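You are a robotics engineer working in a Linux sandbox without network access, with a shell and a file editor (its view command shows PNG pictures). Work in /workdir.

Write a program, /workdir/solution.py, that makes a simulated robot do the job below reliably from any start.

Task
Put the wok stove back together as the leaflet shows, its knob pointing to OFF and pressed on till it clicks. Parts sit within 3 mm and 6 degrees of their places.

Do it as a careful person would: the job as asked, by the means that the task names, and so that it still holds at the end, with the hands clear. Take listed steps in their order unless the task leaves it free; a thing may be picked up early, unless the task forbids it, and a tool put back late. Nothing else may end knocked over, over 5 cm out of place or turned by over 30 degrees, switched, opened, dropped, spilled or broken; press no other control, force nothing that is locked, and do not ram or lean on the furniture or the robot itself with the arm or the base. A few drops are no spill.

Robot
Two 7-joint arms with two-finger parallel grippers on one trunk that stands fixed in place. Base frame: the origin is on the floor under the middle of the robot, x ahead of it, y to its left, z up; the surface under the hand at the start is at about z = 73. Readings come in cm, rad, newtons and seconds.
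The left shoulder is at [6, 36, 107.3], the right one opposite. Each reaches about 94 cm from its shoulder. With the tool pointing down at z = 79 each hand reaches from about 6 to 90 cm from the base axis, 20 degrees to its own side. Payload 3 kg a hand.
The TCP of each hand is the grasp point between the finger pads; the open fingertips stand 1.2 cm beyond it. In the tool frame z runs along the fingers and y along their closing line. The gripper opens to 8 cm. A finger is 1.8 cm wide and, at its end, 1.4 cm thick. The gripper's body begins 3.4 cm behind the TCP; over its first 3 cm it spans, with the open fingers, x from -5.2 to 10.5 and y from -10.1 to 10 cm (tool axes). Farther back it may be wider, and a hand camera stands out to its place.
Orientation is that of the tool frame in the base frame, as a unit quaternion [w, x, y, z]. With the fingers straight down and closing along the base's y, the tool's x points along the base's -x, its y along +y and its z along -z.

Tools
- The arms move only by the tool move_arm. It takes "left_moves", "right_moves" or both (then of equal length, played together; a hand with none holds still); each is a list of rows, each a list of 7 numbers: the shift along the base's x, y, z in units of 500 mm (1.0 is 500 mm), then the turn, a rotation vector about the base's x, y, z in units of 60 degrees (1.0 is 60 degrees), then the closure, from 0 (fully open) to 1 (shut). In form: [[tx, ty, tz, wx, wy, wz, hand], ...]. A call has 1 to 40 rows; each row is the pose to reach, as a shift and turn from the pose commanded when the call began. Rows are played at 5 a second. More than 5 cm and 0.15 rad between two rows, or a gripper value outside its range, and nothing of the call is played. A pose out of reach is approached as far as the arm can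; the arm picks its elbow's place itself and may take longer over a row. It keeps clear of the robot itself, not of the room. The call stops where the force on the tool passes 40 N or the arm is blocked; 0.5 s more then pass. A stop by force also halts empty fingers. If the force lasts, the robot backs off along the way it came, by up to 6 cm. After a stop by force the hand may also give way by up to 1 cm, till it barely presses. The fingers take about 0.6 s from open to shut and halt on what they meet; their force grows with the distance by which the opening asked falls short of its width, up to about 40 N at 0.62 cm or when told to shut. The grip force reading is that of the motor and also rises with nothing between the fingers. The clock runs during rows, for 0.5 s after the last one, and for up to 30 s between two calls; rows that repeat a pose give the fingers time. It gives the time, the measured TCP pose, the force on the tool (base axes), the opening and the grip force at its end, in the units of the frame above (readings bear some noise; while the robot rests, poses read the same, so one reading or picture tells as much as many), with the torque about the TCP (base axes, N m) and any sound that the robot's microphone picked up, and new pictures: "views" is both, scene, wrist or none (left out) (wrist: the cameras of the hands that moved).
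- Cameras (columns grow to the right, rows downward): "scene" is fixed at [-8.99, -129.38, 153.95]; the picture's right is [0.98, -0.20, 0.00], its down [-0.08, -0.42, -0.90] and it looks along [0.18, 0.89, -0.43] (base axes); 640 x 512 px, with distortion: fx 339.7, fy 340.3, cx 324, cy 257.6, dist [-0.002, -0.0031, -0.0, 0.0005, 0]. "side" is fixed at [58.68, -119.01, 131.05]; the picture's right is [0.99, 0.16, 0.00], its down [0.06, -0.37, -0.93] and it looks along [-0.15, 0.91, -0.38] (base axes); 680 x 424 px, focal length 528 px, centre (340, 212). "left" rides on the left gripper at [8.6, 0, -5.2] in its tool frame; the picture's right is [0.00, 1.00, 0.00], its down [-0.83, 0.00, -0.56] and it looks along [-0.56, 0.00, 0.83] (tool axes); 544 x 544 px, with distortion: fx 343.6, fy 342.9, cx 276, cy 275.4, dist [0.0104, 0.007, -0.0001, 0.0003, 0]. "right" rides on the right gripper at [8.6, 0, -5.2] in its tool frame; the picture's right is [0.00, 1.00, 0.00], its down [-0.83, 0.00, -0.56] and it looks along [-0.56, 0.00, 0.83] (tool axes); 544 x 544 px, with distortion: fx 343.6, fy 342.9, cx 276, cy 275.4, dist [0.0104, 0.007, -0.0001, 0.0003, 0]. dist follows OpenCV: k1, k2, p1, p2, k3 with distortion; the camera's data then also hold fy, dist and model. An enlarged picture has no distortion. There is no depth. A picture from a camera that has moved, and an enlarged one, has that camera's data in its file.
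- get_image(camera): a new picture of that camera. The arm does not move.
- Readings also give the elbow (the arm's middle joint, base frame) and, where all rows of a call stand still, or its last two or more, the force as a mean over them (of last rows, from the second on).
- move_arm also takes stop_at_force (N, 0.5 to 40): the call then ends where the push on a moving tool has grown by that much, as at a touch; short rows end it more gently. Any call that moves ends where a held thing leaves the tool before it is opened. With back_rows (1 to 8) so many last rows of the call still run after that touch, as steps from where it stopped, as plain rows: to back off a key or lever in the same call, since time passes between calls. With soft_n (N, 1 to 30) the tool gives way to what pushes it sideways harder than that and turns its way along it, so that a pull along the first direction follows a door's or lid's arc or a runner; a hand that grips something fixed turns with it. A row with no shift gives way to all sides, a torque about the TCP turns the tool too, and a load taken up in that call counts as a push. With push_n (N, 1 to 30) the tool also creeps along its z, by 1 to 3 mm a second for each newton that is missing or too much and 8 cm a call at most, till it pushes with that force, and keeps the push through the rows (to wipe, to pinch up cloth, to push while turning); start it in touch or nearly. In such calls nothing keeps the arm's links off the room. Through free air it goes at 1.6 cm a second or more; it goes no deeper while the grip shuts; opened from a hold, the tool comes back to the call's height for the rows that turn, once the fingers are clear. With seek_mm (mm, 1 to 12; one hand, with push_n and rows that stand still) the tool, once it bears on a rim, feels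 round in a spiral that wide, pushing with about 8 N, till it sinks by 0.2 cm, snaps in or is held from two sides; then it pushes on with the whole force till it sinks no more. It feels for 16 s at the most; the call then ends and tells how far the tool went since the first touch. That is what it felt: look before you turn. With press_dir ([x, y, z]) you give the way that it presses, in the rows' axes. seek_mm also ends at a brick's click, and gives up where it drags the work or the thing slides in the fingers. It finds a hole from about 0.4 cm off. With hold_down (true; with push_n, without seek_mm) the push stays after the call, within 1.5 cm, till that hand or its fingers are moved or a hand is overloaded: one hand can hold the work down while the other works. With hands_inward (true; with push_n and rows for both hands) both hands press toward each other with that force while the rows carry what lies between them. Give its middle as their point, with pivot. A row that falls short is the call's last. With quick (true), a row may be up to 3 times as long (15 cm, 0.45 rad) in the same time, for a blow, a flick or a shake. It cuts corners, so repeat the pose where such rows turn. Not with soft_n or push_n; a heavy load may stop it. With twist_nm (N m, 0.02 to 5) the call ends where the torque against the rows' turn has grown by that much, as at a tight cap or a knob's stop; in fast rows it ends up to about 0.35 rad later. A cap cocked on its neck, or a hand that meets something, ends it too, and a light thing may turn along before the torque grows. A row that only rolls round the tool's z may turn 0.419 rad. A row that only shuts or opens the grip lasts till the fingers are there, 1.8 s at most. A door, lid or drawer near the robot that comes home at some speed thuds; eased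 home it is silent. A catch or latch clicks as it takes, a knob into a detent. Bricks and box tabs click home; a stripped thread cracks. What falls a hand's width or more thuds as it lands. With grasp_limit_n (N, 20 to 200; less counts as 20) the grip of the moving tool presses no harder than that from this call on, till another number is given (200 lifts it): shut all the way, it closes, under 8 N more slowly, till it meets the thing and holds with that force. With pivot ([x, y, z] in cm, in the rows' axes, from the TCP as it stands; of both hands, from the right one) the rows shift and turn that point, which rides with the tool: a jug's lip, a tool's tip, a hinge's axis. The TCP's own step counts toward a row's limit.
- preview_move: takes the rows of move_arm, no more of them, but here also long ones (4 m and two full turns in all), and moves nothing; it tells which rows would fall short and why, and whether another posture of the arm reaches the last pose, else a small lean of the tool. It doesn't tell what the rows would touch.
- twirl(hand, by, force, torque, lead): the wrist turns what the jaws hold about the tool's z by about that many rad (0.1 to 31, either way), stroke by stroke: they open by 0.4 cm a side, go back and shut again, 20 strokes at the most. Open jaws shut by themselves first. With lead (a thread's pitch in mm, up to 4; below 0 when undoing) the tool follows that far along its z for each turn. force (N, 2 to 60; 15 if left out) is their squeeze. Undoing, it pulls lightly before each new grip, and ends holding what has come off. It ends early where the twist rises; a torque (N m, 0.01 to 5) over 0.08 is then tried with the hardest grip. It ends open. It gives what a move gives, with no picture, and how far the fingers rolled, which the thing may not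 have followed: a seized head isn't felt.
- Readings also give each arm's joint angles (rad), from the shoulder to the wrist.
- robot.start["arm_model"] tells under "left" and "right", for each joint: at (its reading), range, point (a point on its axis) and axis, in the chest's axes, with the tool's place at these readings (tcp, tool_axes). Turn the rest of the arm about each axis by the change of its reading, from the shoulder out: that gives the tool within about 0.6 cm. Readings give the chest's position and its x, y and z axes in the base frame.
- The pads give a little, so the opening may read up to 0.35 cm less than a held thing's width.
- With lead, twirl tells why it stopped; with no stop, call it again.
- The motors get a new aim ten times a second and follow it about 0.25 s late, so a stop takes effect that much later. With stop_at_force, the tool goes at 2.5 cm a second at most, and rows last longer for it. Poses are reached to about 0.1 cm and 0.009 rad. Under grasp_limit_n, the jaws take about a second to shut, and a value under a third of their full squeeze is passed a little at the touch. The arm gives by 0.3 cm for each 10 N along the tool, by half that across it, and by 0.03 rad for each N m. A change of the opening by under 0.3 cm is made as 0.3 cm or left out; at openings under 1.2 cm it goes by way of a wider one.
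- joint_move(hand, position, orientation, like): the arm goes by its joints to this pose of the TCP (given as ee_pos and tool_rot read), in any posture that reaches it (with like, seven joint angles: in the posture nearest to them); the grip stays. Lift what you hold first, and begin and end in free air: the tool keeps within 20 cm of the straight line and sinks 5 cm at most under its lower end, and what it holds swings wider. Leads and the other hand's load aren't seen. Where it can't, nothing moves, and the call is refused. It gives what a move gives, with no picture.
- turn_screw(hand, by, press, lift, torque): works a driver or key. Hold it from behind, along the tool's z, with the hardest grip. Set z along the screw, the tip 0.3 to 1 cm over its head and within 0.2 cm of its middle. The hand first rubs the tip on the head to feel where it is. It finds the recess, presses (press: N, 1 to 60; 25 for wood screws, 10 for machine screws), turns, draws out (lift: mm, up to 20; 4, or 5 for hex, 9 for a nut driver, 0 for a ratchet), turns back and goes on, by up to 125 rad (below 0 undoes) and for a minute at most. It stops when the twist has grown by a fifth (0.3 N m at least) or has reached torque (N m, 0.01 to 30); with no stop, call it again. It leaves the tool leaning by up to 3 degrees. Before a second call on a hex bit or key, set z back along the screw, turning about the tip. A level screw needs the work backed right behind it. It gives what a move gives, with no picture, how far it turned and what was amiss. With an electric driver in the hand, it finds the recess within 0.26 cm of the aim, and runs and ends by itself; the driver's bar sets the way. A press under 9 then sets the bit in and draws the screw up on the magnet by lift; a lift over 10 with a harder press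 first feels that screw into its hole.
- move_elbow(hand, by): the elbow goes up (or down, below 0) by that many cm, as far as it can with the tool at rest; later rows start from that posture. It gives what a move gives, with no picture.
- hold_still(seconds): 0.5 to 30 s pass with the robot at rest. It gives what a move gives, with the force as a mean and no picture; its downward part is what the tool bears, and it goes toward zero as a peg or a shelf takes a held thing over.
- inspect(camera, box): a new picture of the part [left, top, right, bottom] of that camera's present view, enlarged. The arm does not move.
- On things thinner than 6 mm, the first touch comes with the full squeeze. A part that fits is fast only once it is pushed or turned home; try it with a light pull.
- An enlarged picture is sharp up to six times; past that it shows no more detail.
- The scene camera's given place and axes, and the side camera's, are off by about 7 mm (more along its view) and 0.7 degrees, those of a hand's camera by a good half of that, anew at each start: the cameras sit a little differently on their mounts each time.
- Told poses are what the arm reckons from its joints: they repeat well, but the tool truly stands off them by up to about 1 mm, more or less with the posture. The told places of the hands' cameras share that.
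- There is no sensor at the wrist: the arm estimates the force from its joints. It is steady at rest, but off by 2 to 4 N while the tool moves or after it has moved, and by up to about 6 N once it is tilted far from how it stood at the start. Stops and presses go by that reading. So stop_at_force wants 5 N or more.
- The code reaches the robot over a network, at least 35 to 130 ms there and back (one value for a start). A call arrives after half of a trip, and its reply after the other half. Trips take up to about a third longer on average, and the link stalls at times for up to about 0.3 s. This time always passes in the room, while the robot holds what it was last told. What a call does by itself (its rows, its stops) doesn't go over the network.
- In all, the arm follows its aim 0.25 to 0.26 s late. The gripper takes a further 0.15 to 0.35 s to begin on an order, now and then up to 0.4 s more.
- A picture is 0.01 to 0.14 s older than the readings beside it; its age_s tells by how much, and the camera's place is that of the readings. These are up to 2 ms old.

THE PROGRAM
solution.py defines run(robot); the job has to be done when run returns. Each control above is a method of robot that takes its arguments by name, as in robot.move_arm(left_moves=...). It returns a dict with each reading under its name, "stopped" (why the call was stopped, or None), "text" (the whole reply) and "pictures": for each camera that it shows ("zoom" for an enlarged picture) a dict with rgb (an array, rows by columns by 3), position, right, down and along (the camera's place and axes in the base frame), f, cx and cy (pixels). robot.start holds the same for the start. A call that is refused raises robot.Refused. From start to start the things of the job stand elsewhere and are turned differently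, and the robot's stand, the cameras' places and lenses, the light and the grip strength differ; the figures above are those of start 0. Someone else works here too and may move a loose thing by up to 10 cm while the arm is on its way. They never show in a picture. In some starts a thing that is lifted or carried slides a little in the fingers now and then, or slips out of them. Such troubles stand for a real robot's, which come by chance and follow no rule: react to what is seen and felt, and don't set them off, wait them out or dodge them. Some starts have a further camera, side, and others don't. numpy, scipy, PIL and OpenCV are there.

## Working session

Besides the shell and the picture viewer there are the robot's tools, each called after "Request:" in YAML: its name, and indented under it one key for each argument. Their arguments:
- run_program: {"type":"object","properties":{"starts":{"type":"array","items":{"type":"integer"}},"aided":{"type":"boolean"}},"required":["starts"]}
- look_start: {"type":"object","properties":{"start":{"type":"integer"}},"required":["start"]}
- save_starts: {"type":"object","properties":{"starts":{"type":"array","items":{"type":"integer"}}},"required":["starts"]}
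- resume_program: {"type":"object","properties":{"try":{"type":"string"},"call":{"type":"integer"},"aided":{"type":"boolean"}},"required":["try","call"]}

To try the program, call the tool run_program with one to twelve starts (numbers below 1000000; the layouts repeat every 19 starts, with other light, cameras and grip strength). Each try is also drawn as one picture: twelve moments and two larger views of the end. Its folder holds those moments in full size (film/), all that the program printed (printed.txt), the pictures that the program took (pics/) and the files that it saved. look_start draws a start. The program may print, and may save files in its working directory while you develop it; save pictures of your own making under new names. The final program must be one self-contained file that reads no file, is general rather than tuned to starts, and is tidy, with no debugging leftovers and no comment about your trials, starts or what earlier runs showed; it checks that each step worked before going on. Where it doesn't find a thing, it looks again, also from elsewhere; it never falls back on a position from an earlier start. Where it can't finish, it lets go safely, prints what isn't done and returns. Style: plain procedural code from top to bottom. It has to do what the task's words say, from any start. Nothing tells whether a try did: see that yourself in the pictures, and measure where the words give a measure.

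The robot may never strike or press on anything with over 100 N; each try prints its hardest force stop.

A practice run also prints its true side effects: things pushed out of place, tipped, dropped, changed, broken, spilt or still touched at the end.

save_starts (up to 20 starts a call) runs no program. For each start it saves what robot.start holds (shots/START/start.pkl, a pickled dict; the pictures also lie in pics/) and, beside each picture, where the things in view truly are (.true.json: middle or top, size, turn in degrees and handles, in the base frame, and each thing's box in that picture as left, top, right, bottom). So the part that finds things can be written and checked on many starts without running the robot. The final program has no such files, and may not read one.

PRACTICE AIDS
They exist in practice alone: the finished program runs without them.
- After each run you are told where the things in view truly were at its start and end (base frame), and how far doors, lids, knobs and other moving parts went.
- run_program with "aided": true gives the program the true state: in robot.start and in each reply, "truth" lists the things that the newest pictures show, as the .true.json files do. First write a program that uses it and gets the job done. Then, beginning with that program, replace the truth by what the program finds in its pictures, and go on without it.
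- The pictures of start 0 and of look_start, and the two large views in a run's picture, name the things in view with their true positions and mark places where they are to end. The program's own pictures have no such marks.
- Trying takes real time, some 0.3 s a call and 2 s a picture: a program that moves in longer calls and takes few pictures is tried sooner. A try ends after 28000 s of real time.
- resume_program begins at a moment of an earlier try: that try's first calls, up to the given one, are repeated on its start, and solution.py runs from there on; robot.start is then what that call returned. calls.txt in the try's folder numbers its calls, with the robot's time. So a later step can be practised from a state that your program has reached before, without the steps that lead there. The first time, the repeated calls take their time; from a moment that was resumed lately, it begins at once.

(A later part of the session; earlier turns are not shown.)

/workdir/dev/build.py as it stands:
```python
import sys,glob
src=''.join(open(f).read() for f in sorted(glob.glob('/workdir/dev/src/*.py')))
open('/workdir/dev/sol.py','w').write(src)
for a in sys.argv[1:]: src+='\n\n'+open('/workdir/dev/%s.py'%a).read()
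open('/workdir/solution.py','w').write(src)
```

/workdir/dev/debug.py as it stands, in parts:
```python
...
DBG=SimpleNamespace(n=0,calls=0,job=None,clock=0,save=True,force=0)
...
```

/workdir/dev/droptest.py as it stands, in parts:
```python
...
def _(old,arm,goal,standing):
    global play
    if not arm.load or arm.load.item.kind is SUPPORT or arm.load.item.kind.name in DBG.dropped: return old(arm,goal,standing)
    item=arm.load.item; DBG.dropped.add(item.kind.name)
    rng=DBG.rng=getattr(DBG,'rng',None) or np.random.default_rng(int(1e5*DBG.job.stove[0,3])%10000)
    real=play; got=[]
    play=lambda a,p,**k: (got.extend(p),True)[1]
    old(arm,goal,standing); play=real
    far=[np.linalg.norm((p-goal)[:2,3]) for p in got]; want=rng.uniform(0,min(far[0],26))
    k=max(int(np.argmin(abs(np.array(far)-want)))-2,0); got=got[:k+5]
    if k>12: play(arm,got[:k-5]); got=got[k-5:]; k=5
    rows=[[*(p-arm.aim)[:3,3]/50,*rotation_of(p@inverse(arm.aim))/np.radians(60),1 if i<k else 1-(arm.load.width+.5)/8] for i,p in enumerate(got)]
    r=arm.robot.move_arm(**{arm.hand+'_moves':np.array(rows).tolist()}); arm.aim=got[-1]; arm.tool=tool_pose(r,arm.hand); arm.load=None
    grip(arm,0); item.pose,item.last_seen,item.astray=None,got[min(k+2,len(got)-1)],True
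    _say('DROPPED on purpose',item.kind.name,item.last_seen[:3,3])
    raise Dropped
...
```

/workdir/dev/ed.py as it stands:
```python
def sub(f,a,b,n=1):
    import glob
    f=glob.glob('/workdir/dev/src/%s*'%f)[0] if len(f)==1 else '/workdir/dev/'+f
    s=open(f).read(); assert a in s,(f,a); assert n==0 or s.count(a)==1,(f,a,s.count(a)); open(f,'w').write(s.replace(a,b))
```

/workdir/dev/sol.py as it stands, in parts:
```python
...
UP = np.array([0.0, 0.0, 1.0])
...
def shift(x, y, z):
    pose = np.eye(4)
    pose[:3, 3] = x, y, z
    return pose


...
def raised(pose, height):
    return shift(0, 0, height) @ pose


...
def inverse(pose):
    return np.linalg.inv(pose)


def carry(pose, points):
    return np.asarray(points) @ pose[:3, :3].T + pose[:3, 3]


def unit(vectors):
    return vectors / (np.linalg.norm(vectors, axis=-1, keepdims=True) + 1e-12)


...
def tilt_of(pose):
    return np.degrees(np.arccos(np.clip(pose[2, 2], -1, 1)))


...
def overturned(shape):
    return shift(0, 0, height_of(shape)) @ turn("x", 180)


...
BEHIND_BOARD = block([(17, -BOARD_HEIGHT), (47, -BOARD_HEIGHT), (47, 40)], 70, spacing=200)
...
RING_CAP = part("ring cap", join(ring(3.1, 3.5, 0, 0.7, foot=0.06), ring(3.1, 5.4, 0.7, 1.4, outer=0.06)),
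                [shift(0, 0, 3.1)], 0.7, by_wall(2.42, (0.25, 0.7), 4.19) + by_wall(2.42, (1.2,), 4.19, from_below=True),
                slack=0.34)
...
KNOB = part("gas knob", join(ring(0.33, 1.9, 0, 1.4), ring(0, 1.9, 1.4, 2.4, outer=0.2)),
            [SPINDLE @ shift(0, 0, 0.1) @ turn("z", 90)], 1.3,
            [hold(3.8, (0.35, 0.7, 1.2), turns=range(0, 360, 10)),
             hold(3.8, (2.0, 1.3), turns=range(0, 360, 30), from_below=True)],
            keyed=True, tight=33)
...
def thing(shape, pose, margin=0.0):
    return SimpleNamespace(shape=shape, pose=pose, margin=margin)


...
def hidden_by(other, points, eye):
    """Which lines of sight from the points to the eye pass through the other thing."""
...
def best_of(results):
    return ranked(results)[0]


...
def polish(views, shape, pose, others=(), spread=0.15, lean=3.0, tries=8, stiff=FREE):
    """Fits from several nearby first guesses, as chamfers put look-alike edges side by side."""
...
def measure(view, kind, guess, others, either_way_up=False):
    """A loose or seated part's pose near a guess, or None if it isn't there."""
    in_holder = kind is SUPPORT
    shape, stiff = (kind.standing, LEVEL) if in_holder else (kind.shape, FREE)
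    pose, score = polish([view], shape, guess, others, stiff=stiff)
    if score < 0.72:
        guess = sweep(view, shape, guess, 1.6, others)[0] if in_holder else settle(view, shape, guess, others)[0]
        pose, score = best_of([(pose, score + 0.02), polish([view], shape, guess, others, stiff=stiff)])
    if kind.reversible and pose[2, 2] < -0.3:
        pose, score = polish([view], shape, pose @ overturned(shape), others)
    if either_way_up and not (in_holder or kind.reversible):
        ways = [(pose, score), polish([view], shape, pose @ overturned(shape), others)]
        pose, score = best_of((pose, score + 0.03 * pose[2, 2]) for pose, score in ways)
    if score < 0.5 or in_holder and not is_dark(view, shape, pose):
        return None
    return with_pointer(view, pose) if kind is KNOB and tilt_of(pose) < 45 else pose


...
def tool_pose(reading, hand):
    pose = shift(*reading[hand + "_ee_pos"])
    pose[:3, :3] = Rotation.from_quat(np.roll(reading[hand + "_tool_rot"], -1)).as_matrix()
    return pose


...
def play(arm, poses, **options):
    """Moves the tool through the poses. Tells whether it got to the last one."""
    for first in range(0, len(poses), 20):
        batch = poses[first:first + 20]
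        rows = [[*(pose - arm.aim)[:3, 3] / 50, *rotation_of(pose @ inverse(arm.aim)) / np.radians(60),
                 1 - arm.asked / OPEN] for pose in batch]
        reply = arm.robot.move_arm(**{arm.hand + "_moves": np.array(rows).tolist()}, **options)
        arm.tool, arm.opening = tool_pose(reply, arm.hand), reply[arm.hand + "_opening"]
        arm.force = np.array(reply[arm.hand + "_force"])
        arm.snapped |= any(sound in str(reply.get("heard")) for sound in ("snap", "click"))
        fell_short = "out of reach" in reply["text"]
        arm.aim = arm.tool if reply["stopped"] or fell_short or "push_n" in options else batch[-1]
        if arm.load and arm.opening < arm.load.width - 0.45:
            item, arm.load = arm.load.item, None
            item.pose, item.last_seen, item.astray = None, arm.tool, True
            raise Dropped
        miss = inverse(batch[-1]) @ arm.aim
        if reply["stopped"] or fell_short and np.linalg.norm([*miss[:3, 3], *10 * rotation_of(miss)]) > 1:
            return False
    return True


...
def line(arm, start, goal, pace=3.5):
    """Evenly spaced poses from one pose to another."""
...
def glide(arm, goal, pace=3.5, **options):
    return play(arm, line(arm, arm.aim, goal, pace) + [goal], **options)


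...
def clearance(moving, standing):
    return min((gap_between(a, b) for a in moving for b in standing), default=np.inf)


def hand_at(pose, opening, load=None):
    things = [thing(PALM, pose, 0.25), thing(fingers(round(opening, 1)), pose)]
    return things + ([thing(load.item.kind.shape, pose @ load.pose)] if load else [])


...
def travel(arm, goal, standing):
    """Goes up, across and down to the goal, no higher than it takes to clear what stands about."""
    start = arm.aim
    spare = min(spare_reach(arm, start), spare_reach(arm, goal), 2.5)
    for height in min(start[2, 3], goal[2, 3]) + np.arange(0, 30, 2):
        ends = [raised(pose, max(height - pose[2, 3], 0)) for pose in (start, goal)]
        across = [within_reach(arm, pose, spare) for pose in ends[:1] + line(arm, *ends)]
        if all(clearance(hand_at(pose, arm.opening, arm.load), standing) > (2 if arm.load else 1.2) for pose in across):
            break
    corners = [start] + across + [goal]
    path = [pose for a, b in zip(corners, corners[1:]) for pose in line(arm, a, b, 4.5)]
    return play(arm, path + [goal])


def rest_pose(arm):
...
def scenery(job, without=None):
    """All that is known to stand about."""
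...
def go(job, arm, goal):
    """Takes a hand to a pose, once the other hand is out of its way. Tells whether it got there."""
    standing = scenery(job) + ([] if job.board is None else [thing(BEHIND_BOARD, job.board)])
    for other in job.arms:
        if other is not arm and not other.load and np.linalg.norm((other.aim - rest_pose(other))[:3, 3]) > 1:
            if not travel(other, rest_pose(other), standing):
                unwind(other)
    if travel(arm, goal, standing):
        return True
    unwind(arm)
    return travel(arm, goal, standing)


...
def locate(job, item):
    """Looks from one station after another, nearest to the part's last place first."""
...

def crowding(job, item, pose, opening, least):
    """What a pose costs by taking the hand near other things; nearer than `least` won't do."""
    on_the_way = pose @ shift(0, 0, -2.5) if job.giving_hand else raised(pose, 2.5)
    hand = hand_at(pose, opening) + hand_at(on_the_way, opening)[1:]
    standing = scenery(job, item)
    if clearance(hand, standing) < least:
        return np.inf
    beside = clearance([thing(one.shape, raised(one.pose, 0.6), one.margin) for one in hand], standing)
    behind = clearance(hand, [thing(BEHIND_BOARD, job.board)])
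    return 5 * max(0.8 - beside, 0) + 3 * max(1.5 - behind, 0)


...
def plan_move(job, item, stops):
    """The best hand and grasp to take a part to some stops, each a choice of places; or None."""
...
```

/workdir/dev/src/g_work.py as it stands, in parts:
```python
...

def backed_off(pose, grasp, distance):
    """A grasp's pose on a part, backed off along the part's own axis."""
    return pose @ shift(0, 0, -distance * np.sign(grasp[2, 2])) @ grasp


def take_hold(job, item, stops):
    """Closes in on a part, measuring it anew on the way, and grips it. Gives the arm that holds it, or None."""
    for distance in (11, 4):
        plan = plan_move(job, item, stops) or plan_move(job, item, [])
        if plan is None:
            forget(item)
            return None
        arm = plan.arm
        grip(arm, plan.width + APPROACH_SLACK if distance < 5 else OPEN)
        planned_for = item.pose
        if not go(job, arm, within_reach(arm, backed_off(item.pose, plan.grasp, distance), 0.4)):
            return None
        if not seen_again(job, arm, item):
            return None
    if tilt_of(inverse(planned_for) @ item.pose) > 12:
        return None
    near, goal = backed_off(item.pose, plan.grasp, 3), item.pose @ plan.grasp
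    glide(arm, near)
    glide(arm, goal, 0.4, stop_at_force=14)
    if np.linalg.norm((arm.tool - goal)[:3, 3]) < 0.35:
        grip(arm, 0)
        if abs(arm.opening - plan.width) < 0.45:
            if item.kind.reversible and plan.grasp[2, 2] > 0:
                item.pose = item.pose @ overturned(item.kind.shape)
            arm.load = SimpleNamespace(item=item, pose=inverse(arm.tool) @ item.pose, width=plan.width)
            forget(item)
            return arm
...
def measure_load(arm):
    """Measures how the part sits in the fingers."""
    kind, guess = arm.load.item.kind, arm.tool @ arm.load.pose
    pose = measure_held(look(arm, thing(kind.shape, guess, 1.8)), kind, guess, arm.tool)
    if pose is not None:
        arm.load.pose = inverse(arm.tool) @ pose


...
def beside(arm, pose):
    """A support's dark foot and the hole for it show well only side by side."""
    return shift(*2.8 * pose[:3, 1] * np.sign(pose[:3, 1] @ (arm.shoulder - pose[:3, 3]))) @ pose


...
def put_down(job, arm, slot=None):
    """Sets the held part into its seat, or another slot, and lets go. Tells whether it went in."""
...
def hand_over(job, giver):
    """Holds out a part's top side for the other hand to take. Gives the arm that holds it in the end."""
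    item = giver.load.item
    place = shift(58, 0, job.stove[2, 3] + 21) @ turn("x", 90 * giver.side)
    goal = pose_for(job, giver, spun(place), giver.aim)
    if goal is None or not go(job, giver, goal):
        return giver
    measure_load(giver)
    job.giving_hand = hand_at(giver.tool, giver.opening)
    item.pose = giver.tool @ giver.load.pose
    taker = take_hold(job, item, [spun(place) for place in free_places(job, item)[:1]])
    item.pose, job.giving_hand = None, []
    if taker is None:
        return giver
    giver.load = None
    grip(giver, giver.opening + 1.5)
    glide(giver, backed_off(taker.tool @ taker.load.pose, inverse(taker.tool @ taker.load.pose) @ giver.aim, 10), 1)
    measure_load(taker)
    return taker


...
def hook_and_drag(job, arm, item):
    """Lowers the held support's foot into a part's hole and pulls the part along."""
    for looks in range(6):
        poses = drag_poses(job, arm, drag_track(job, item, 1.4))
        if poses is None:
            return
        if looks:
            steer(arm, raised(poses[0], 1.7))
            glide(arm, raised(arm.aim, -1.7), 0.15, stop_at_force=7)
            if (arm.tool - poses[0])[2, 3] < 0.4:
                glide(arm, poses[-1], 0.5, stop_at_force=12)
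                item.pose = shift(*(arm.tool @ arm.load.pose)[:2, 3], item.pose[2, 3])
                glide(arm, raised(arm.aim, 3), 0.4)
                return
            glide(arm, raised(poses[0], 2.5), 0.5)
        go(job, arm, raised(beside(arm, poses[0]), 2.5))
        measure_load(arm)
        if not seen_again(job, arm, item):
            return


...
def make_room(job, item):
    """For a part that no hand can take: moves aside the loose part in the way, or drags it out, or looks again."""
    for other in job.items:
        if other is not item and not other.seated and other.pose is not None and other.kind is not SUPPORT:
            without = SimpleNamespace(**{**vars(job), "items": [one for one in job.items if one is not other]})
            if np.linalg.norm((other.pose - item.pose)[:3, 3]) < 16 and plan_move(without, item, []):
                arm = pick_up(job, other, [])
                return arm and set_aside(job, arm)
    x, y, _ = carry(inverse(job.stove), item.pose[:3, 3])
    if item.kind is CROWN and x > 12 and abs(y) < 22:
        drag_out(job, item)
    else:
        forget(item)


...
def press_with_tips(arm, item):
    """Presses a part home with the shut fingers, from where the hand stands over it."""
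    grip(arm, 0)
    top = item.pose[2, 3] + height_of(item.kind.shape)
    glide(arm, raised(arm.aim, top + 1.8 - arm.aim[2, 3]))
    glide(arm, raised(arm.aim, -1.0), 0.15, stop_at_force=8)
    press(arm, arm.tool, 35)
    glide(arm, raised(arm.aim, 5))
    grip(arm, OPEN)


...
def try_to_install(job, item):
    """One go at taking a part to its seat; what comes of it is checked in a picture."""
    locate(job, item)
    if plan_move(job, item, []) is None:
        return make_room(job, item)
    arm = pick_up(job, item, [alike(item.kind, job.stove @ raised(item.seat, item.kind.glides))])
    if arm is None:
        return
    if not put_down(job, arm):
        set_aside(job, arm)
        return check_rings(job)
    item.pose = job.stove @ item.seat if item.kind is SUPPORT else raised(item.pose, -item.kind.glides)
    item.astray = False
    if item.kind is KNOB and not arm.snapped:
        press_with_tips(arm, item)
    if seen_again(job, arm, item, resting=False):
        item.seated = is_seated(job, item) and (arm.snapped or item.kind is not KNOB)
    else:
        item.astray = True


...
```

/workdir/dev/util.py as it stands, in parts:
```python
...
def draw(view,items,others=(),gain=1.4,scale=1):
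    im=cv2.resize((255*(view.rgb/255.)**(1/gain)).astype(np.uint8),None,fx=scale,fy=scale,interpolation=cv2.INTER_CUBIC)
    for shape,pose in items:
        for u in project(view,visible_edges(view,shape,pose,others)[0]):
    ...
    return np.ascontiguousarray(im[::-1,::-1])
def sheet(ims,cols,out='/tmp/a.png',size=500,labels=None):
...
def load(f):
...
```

View /workdir/runs/042_start28/film.png

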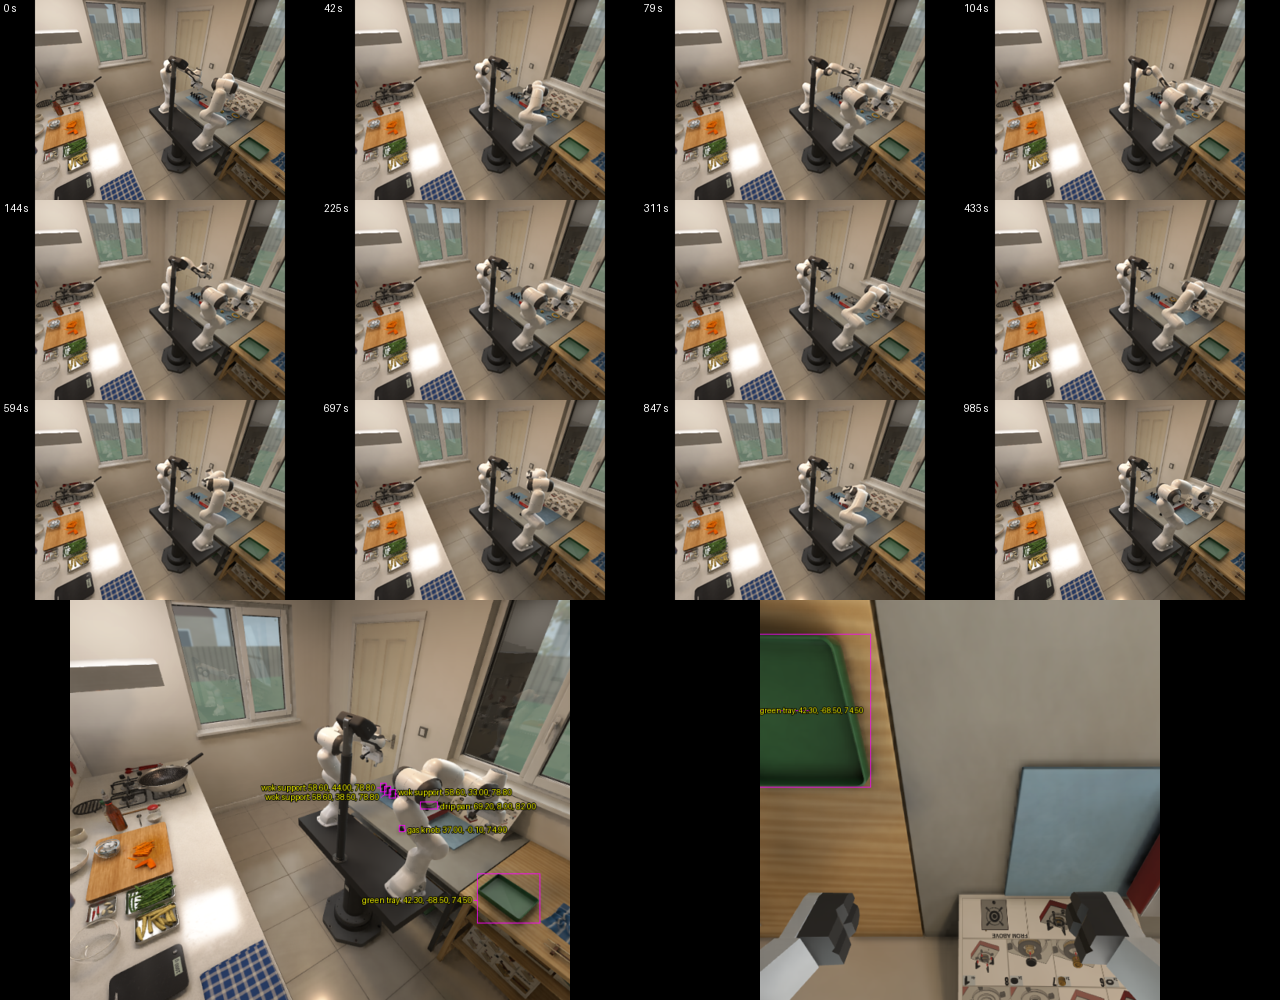

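```bash
cd /workdir; for s in 22 25 30; do echo == $s; grep -A24 "purpose ring cap" runs/042_start$s/log.txt | cut -c1-165; done
```

```text
== 22
[289 549s] DROPPED on purpose ring cap [ 62.26 -16.2   91.48]
[293 555s]   measure ring cap [0.29, 0.29, 0.15] NO [ 65.91 -13.11  87.01] t77.8 h-41.1 moved [ 1.   -0.77  0.33] 21.6deg
[294 555s]   measure ring cap [0.26, 0.24, 0.15] NO [ 66.19 -15.34  87.75] t101.6 h56.4 moved [ 0.07 -0.56  0.14] 8.6deg
[295 555s]   measure ring cap [0.3, 0.28, 0.19] NO [ 66.15 -13.65  83.99] t11.5 h98.4 moved [-0.12  0.05  0.28] 2.8deg
[296 555s]   measure ring cap [0.29, 0.29, 0.23] NO [ 66.13 -12.5   83.42] t5.8 h-133.6 moved [ 0.33 -1.29 -0.63] 25.3deg
[296 555s] END rummage ring cap [ 62.26 -16.2  170.   -30.  ] None 8s
[300 570s]   measure ring cap [0.47, 0.53, 0.78] OK [65.54 -6.99 90.59] t91.1 h-31.6 moved [-0.27 -0.51  0.42] 160.0deg
[301 570s]   measure ring cap [0.25, 0.29, 0.13] NO [77.29 -6.61 85.82] t35.0 h-97.5 moved [0.28 0.94 0.02] 4.6deg
[302 570s]   measure ring cap [0.22, 0.26, 0.14] NO [ 76.86 -14.86  85.93] t23.4 h161.7 moved [ 0.01 -0.53  0.28] 5.6deg
[303 570s]   measure ring cap [0.22, 0.21, 0.11] NO [ 78.4  -11.6   84.71] t34.1 h-162.8 moved [-0.04  0.    0.25] 5.9deg
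[303 570s] END rummage ring cap [ 62.26 -16.2   20.   -15.  ] None 9s
[303 570s] survey (66, -22, 0, -15)
[306 581s]   measure ring cap [0.75, 0.37] OK [ 61.02 -36.92  74.29] t0.2 h0.1 moved [-0.24 -0.07  0.04] 0.2deg
[308 584s]   measure ring cap [0.69, 0.7, 0.34] OK [ 61.05 -36.94  74.18] t0.4 h0.2 moved [ 0.03 -0.03 -0.11] 0.3deg
[308 584s] missing []
[308 584s] plan ring cap right w2.4 cost 0.1 yaw 0 lean 0 [0.   4.19 1.45] reach 24.4 (0.1s)
[308 584s] plan ring cap right w2.4 cost 2.9 yaw 0 lean 0 [0.   4.19 1.45] reach 24.4 (1.3s)
[311 591s]   measure ring cap [0.0, 0.42, 0.0] NO [ 60.94 -36.92  73.69] t12.9 h1.3 moved [-0.11  0.03 -0.49] 12.5deg
[311 591s] PICK FAILED ring cap None
[315 598s]   measure ring cap [0.77, 0.35] OK [ 61.04 -36.91  74.07] t0.2 h-85.1 moved [0.01 0.   0.04] 0.6deg
[317 605s]   measure ring cap [0.82, 0.37] OK [ 61.05 -36.91  74.17] t0.2 h-85.1 moved [0.01 0.   0.1 ] 0.1deg
[317 605s] END rummage ring cap [ 61.05 -36.94 170.   -30.  ] [ 61.05 -36.91  74.17] t0.2 h-85.1 6s
[317 605s] plan ring cap right w2.4 cost 0.2 yaw 155 lean 0 [-3.63  2.1   1.45] reach 22.6 (0.1s)
[317 605s] plan ring cap right w2.4 cost 3.0 yaw 155 lean 0 [-3.63  2.1   1.45] reach 22.6 (1.3s)
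[320 611s]   measure ring cap [0.79, 0.65] OK [ 60.92 -36.43  74.  ] t0.6 h-82.2 moved [-0.14  0.48 -0.17] 0.5deg
== 25
[255 446s] DROPPED on purpose ring cap [68.84 -4.99 90.12]
[260 454s]   measure ring cap [0.48, 0.57, 0.51] OK [72.77 -2.57 86.73] t79.6 h-57.4 moved [-0.7   0.7  -0.15] 10.8deg
[261 454s]   measure ring cap [0.52, 0.53, 0.54] OK [73.02 -2.6  86.49] t83.6 h-20.6 moved [-0.32 -0.55  0.56] 33.8deg
[262 454s]   measure ring cap [0.3, 0.39, 0.48] NO [73.01 -0.88 84.57] t141.5 h-104.2 moved [-0.68 -0.03  1.04] 168.8deg
[263 454s]   measure ring cap [0.31, 0.36, 0.43] NO [73.85 -0.7  84.54] t170.0 h-43.6 moved [1.53 0.68 0.63] 143.8deg
[263 454s] END rummage ring cap [ 68.84  -4.99 170.   -30.  ] None 13s
[266 474s] END rummage ring cap [ 68.84  -4.99  20.   -15.  ] None 9s
[266 474s] survey (64, -1, 0, -15)
[269 485s]   measure ring cap [0.76, 0.33] OK [ 68.94 -30.51  74.04] t0.2 h0.4 moved [ 0.26  0.12 -0.24] 0.2deg
[271 488s]   measure ring cap [0.79, 0.32] OK [ 68.95 -30.53  74.05] t0.2 h0.3 moved [ 0.   -0.02  0.01] 0.1deg
[271 488s] missing []
[271 488s] plan ring cap right w2.4 cost 1.0 yaw 0 lean 0 [-0.   -4.19  1.9 ] reach 16.6 (0.4s)
[271 488s] plan ring cap right w2.4 cost 3.8 yaw 0 lean 0 [-0.   -4.19  1.9 ] reach 16.6 (1.3s)
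[274 496s]   measure ring cap [0.0, 0.0, 0.0] NO [ 68.95 -30.53  74.05] t0.2 h0.3 moved [0. 0. 0.] 0.0deg
[274 496s] PICK FAILED ring cap None
[278 503s]   measure ring cap [0.85, 0.36] OK [ 68.85 -30.43  74.12] t0.1 h-168.5 moved [ 0.01  0.14 -0.18] 0.7deg
[280 511s]   measure ring cap [0.84, 0.37] OK [ 68.87 -30.45  74.13] t0.1 h-168.5 moved [ 0.02 -0.01  0.02] 0.1deg
[280 511s] END rummage ring cap [ 68.95 -30.53 170.   -30.  ] [ 68.87 -30.45  74.13] t0.1 h-168.5 7s
[280 511s] plan ring cap right w2.4 cost 1.1 yaw 161 lean 0 [-2.09 -3.63  1.9 ] reach 14.8 (0.3s)
[280 511s] plan ring cap right w2.4 cost 3.8 yaw 161 lean 0 [2.1  3.63 1.9 ] reach 18.1 (1.2s)
[283 517s]   measure ring cap [0.0, 0.0, 0.0] NO [ 68.87 -30.45  74.13] t0.1 h-168.5 moved [0. 0. 0.] 0.0deg
[283 517s] PICK FAILED ring cap None
[286 520s]   measure ring cap [0.85, 0.36] OK [ 68.84 -30.4   74.14] t0.1 h157.7 moved [ 0.02  0.21 -0.3 ] 1.0deg
[288 528s]   measure ring cap [0.84, 0.38] OK [ 68.87 -30.42  74.14] t0.1 h157.7 moved [ 0.02 -0.02 -0.  ] 0.0deg
[288 528s] END rummage ring cap [ 68.87 -30.45 170.   -30.  ] [ 68.87 -30.42  74.14] t0.1 h157.7 7s
== 30
[230 420s] DROPPED on purpose ring cap [69.7  -2.27 90.21]
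[235 429s]   measure ring cap [0.5, 0.5, 0.37] OK [ 65.98 -13.94  73.54] t30.5 h92.8 moved [-0.01 -0.06 -0.09] 1.0deg
[235 429s] END rummage ring cap [ 69.7   -2.27 170.   -30.  ] None 18s
[239 454s]   measure ring cap [0.56, 0.57, 0.41] OK [ 66.63 -13.83  73.58] t31.1 h113.4 moved [ 0.07 -0.07 -0.12] 1.6deg
[240 454s]   measure ring cap [0.31, 0.56, 0.68] OK [ 66.3  -13.64  75.59] t179.9 h10.6 moved [ 1.48 -0.11  1.81] 153.4deg
[242 473s]   measure ring cap [0.73, 0.62] OK [ 66.32 -13.6   75.6 ] t179.8 h10.7 moved [0.02 0.04 0.  ] 0.3deg
[242 473s] END rummage ring cap [ 69.7   -2.27  20.   -15.  ] [ 66.32 -13.6   75.6 ] t179.8 h10.7 18s
[242 473s] plan ring cap None
[242 473s] BEGIN make_room
[242 473s] plan ring cap right w2.4 cost 0.3 yaw 26 lean 180 [1.08 4.05 0.  ] reach 14.8 (0.2s)
[242 473s] plan burner crown right w4.1 cost 1.4 yaw 75 lean 0 [0.   0.   2.88] reach 15.0 (0.6s)
[245 483s]   measure burner crown [0.27, 0.76] OK [ 66.29 -13.11  74.3 ] t0.2 h0.2 moved [-0.14 -0.68  0.14] 0.3deg
[245 483s] plan burner crown right w4.1 cost 1.0 yaw 75 lean 0 [-0.    0.    2.88] reach 15.5 (0.6s)
[248 488s]   measure burner crown [0.82] OK [ 66.26 -13.08  74.3 ] t0.1 h0.3 moved [-0.03  0.04 -0.  ] 0.1deg
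[252 495s] PICKED burner crown 3.93
[252 495s] BEGIN set_aside
[252 495s] BEGIN stand_on_board
[254 498s] DROPPED on purpose burner crown [ 70.67 -18.22  81.68]
[254 498s] plan ring cap right w2.4 cost 0.2 yaw 71 lean 180 [3.63 2.09 0.  ] reach 12.1 (0.2s)
[254 498s] plan ring cap None
[254 498s] plan ring cap right w2.4 cost 0.2 yaw 71 lean 180 [3.63 2.09 0.  ] reach 12.1 (0.2s)
[257 505s]   measure ring cap [0.61, 0.61, 0.6] OK [ 66.19 -13.65  73.56] t0.4 h11.1 moved [-0.13 -0.05 -2.04] 179.5deg
[257 505s] PICK FAILED ring cap None
[261 512s]   measure ring cap [0.63, 0.62, 0.8] OK [ 66.15 -13.58  75.6 ] t179.8 h71.4 moved [ 0.05 -0.03  1.8 ] 174.5deg
[263 523s]   measure ring cap [0.71, 0.71, 0.6] OK [ 66.18 -13.54  75.52] t179.4 h71.4 moved [ 0.03  0.04 -0.07] 0.4deg
```

```bash
cd /workdir/dev; grep -B14 "purpose ring cap" ../runs/042_start25/log.txt | cut -c1-165; OMP_NUM_THREADS=1 python3 - <<'E'
from util import *
ims=[];lab=[]
for f in ['042_start25/v274_ring_cap','042_start25/v283_ring_cap','042_start22/v311_ring_cap','042_start22/v320_ring_cap','042_start30/v257_ring_cap','042_start30/v235_ring_cap']:
    w=load('/workdir/runs/%s.pkl'%f); ims.append(draw(w.view,[(RING_CAP.shape,w.pose)],[])); lab.append(f)
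    print(f,w.tool[:3,3],w.opening,[(o.pose[:3,3].round(0),len(o.shape.edges)) for o in w.others if hidden_by(o,carry(w.pose,RING_CAP.shape.edges[:,0]),w.camera[:3,3]).mean()>.3])
sheet(ims,3,size=480,labels=lab)
E
```

```text
[228 407s]   stove 0.67 [74.13  2.93 81.28] t0.0 h0.4 moved [ 0.03 -0.03 -0.  ]
[231 410s]   measure flame ring [0.74] OK [74.1   3.03 85.2 ] t0.1 h-37.0 moved [-0.03 -0.01 -0.01] 0.1deg
[232 410s]   stove 0.73 [74.12  2.95 81.28] t0.0 h0.5 moved [-0.01  0.02 -0.  ]
[238 418s] lower short -0.10 off [ 0.02  0.02 -0.08] yaw 53 reach 3.9
[243 425s]   measure flame ring [0.88] OK [74.14  2.97 83.57] t0.1 h-36.6 moved [-0.01  0.01 -0.04] 0.3deg
[243 425s] SEATED flame ring [ 0.02  0.02 -0.11] t0.1 h-37.1
[243 425s] plan ring cap right w2.4 cost 0.4 yaw 60 lean 0 [-3.63  2.09  1.45] reach 19.9 (0.3s)
[243 425s] plan ring cap right w2.4 cost 3.2 yaw 60 lean 0 [-3.63  2.09  1.45] reach 19.9 (1.5s)
[246 431s]   measure ring cap [0.85] OK [ 68.74 -30.52  74.18] t0.3 h0.7 moved [-0.03  0.    0.04] 0.2deg
[246 431s] plan ring cap right w2.4 cost 3.0 yaw 61 lean 0 [-3.63  2.1   1.45] reach 19.9 (1.1s)
[249 436s]   measure ring cap [0.82] OK [ 68.76 -30.5   74.17] t0.0 h0.7 moved [ 0.02  0.02 -0.01] 0.3deg
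[253 443s] PICKED ring cap 2.32
[254 445s] STOP stopped in row 4 (right hand): the held thing left the tool; the commanded pose is now the measured one {'right': [-0.2, 0.5, 1.9]}
[254 445s] SOUND heard thud
[255 446s] DROPPED on purpose ring cap [68.84 -4.99 90.12]
042_start25/v274_ring_cap [ 64.47 -62.93  86.85] 8.0 []
042_start25/v283_ring_cap [ 62.98 -62.59  86.93] 8.0 []
042_start22/v311_ring_cap [ 55.09 -58.93  86.68] 7.99 []
042_start22/v320_ring_cap [ 56.89 -59.19  86.63] 7.99 []
042_start30/v257_ring_cap [ 70.2  -15.04  86.55] 7.98 []
042_start30/v235_ring_cap [ 68.23  -1.95 112.14] 8.0 []
```

View /tmp/a.png

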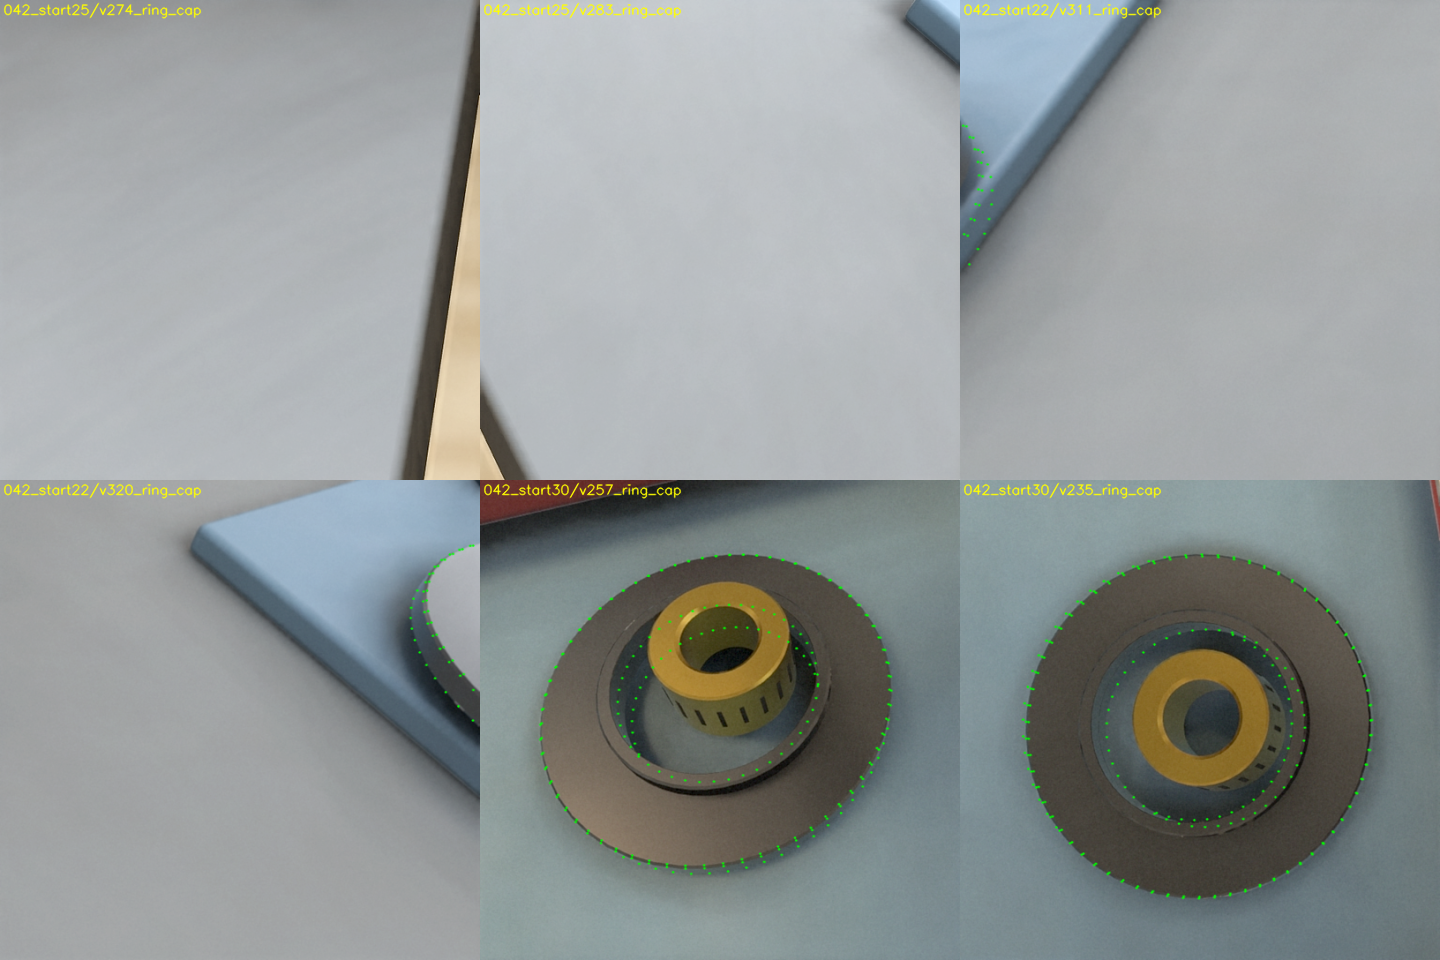

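```bash
cd /workdir/dev; export OMP_NUM_THREADS=1; python3 - <<'E'
from ed import sub
sub('d','''        fell_short = "out of reach" in reply["text"]
''','''        fell_short = "out of reach" in reply["text"] or np.linalg.norm((arm.tool - batch[-1])[:3, 3]) > 2.5
''')
sub('d','''    """Goes up, across and down to the goal, no higher than it takes to clear what stands about."""''',
'''    """Goes up, across and down to the goal, no higher than it takes to clear what stands about, and ends slowly."""''')
sub('d','''    corners = [start] + across + [goal]
    path = [pose for a, b in zip(corners, corners[1:]) for pose in line(arm, a, b, 4.5)]
    return play(arm, path + [goal])
''','''    corners = [start] + across + [goal]
    path = [start] + [pose for a, b in zip(corners, corners[1:]) for pose in line(arm, a, b, 3.5 if arm.load else 4.5)]
    paces = [1.1 if np.linalg.norm((pose - goal)[:3, 3]) < 4 else 5 for pose in path[1:]]
    return play(arm, [pose for a, b, pace in zip(path, path[1:], paces) for pose in line(arm, a, b, pace)] + [goal])
''')
sub('e','''    standing = scenery(job) + ([] if job.board is None else [thing(BEHIND_BOARD, job.board)])
''','''    if clearance(hand_at(goal, arm.opening, arm.load), scenery(job)) < -0.3:
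        return False
    standing = scenery(job) + ([] if job.board is None else [thing(BEHIND_BOARD, job.board)])
''')
sub('c','''        ways = [(pose, score), polish([view], shape, pose @ overturned(shape), others)]
        pose, score = best_of((pose, score + 0.03 * pose[2, 2]) for pose, score in ways)
''','''        other_way, other_score = polish([view], shape, pose @ overturned(shape), others)
        pose, score = (other_way, other_score) if other_score > score + 0.04 else (pose, score)
''')
sub('f','''def crowding(job''','''def backed_off(job, pose, distance):
    """A grasp's pose, backed off by the steepest way between the pads, or straight back from the other hand."""
    way = -pose[:3, 2] if job.giving_hand else unit(UP - pose[2, 1] * pose[:3, 1])
    return shift(*distance * way) @ pose


def crowding(job''')
sub('f','''    on_the_way = pose @ shift(0, 0, -2.5) if job.giving_hand else raised(pose, 2.5)
    hand = hand_at(pose, opening) + hand_at(on_the_way, opening)[1:]
''','''    hand = hand_at(pose, opening) + hand_at(backed_off(job, pose, 2.5), opening)[1:]
''')
sub('g','''def backed_off(pose, grasp, distance):
    """A grasp's pose on a part, backed off along the part's own axis."""
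    return pose @ shift(0, 0, -distance * np.sign(grasp[2, 2])) @ grasp


''','')
sub('g','backed_off(item.pose, plan.grasp, distance)','backed_off(job, item.pose @ plan.grasp, distance)')
sub('g','''    near, goal = backed_off(item.pose, plan.grasp, 3), item.pose @ plan.grasp
    glide(arm, near)
''','''    goal = item.pose @ plan.grasp
    near = backed_off(job, goal, 3)
    glide(arm, near, 1)
''')
sub('g','''    glide(giver, backed_off(taker.tool @ taker.load.pose, inverse(taker.tool @ taker.load.pose) @ giver.aim, 10), 1)
''','''    glide(giver, giver.aim @ shift(0, 0, -10), 1)
''')
sub('g','''        go(job, arm, raised(beside(arm, poses[0]), 2.5))
        measure_load(arm)
''','''        if not go(job, arm, raised(beside(arm, poses[0]), 2.5)):
            return
        measure_load(arm)
''')
sub('g','top + 1.8 - arm.aim[2, 3]))','top + 1.8 - arm.aim[2, 3]), 1)')
sub('g','''    locate(job, item)
    if plan_move(job, item, []) is None:''','''    for other in job.items:
        if other is item or other.astray:
            locate(job, other)
    if plan_move(job, item, []) is None:''')
sub('g','''    if not put_down(job, arm):
        set_aside''','''    pointer_unseen = item.kind is KNOB and tilt_of(item.last_seen) > 45
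    if pointer_unseen or not put_down(job, arm):
        set_aside''')
sub('droptest.py',"arm.aim=got[-1]; arm.tool=tool_pose(r,arm.hand); arm.load=None","arm.tool=tool_pose(r,arm.hand); arm.aim=arm.tool if r['stopped'] else got[-1]; arm.load=None")
sub('droptest.py',"or arm.load.item.kind.name in DBG.dropped:","or arm.load.item.kind.name in DBG.dropped or any(not i.seated for i in DBG.job.items[:DBG.job.items.index(arm.load.item)]):")
E
grep -n "index" droptest.py | head -2; sed -n '/^def take_hold/,/^def pick_up/p;/^def hand_over/,/^def set_aside/p' src/g_work.py
```

```text
8:    if not arm.load or arm.load.item.kind is SUPPORT or arm.load.item.kind.name in DBG.dropped or any(not i.seated for i in DBG.job.items[:DBG.job.items.index(arm.load.item)]): return old(arm,goal,standing)
def take_hold(job, item, stops):
    """Closes in on a part, measuring it anew on the way, and grips it. Gives the arm that holds it, or None."""
    for distance in (11, 4):
        plan = plan_move(job, item, stops) or plan_move(job, item, [])
        if plan is None:
            forget(item)
            return None
        arm = plan.arm
        grip(arm, plan.width + APPROACH_SLACK if distance < 5 else OPEN)
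        planned_for = item.pose
        if not go(job, arm, within_reach(arm, backed_off(job, item.pose @ plan.grasp, distance), 0.4)):
            return None
        if not seen_again(job, arm, item):
            return None
    if tilt_of(inverse(planned_for) @ item.pose) > 12:
        return None
    goal = item.pose @ plan.grasp
    near = backed_off(job, goal, 3)
    glide(arm, near, 1)
    glide(arm, goal, 0.4, stop_at_force=14)
    if np.linalg.norm((arm.tool - goal)[:3, 3]) < 0.35:
        grip(arm, 0)
        if abs(arm.opening - plan.width) < 0.45:
            if item.kind.reversible and plan.grasp[2, 2] > 0:
                item.pose = item.pose @ overturned(item.kind.shape)
            arm.load = SimpleNamespace(item=item, pose=inverse(arm.tool) @ item.pose, width=plan.width)
            forget(item)
            return arm
        grip(arm, plan.width + APPROACH_SLACK)
    glide(arm, near, 1)
    return None


def pick_up(job, item, stops):
def hand_over(job, giver):
    """Holds out a part's top side for the other hand to take. Gives the arm that holds it in the end."""
    item = giver.load.item
    place = shift(58, 0, job.stove[2, 3] + 21) @ turn("x", 90 * giver.side)
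    goal = pose_for(job, giver, spun(place), giver.aim)
    if goal is None or not go(job, giver, goal):
        return giver
    measure_load(giver)
    job.giving_hand = hand_at(giver.tool, giver.opening)
    item.pose = giver.tool @ giver.load.pose
    taker = take_hold(job, item, [spun(place) for place in free_places(job, item)[:1]])
    item.pose, job.giving_hand = None, []
    if taker is None:
        return giver
    giver.load = None
    grip(giver, giver.opening + 1.5)
    glide(giver, giver.aim @ shift(0, 0, -10), 1)
    measure_load(taker)
    return taker


def set_aside(job, arm):
```

```bash
cd /workdir; python3 dev/build.py debug droptest
```

```text
(no output)
```

Request:
run_program:
  starts: [30]

```text
start 30: the program ran to its end; ended at 854 s after 452 calls; force stops 0; side effects: st flame was dropped, not set down; st cap was dropped, not set down; st ring cap was dropped, not set down; st pan was dropped, not set down; picture: runs/043_start30/film.png
truly, at the start (base frame, cm): drip pan middle [80.9, 41.5, 75.0], turned 93.0 degrees; burner base middle [77.8, -12.5, 76.5], turned -90.0 degrees; flame ring middle [76.5, -28.0, 74.9], turned 9.0 degrees; ring cap middle [61.5, -25.5, 74.9], turned -113.0 degrees; burner crown middle [66.3, -12.5, 75.5], turned -90.0 degrees; centre cap middle [54.3, -13.8, 75.0], turned -88.0 degrees; wok support middle [58.6, 44.0, 78.8], turned 0.0 degrees; wok support middle [58.6, 38.5, 78.8], turned 0.0 degrees; wok support middle [58.6, 33.0, 78.8], turned 0.0 degrees; wok support middle [58.6, 27.5, 78.8], turned 0.0 degrees; gas knob middle [48.2, -28.1, 74.2], turned 139.0 degrees; wok stove middle [67.9, 8.0, 78.6], turned -90.0 degrees; blue draining board middle [67.3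, 8.0, 74.5], turned -90.0 degrees
truly, at the end (base frame, cm): drip pan middle [69.1, 8.1, 82.0], turned 97.0 degrees; burner base middle [69.1, 8.0, 83.6], turned -90.0 degrees; flame ring middle [69.1, 8.0, 84.3], turned 8.0 degrees; ring cap middle [69.1, 8.1, 85.0], turned -103.0 degrees; burner crown middle [69.1, 8.0, 85.5], turned -89.0 degrees; centre cap middle [69.1, 8.0, 86.9], turned -82.0 degrees; wok support middle [58.6, 44.0, 78.8], turned 0.0 degrees; wok support middle [58.6, 38.5, 78.8], turned 0.0 degrees; wok support middle [58.6, 33.0, 78.8], turned 0.0 degrees; wok support middle [58.6, 27.5, 78.8], turned 0.0 degrees; gas knob middle [56.1, 8.0, 82.5], turned -91.0 degrees; green tray middle [42.3, -68.5, 74.5], turned -90.0 degrees
```

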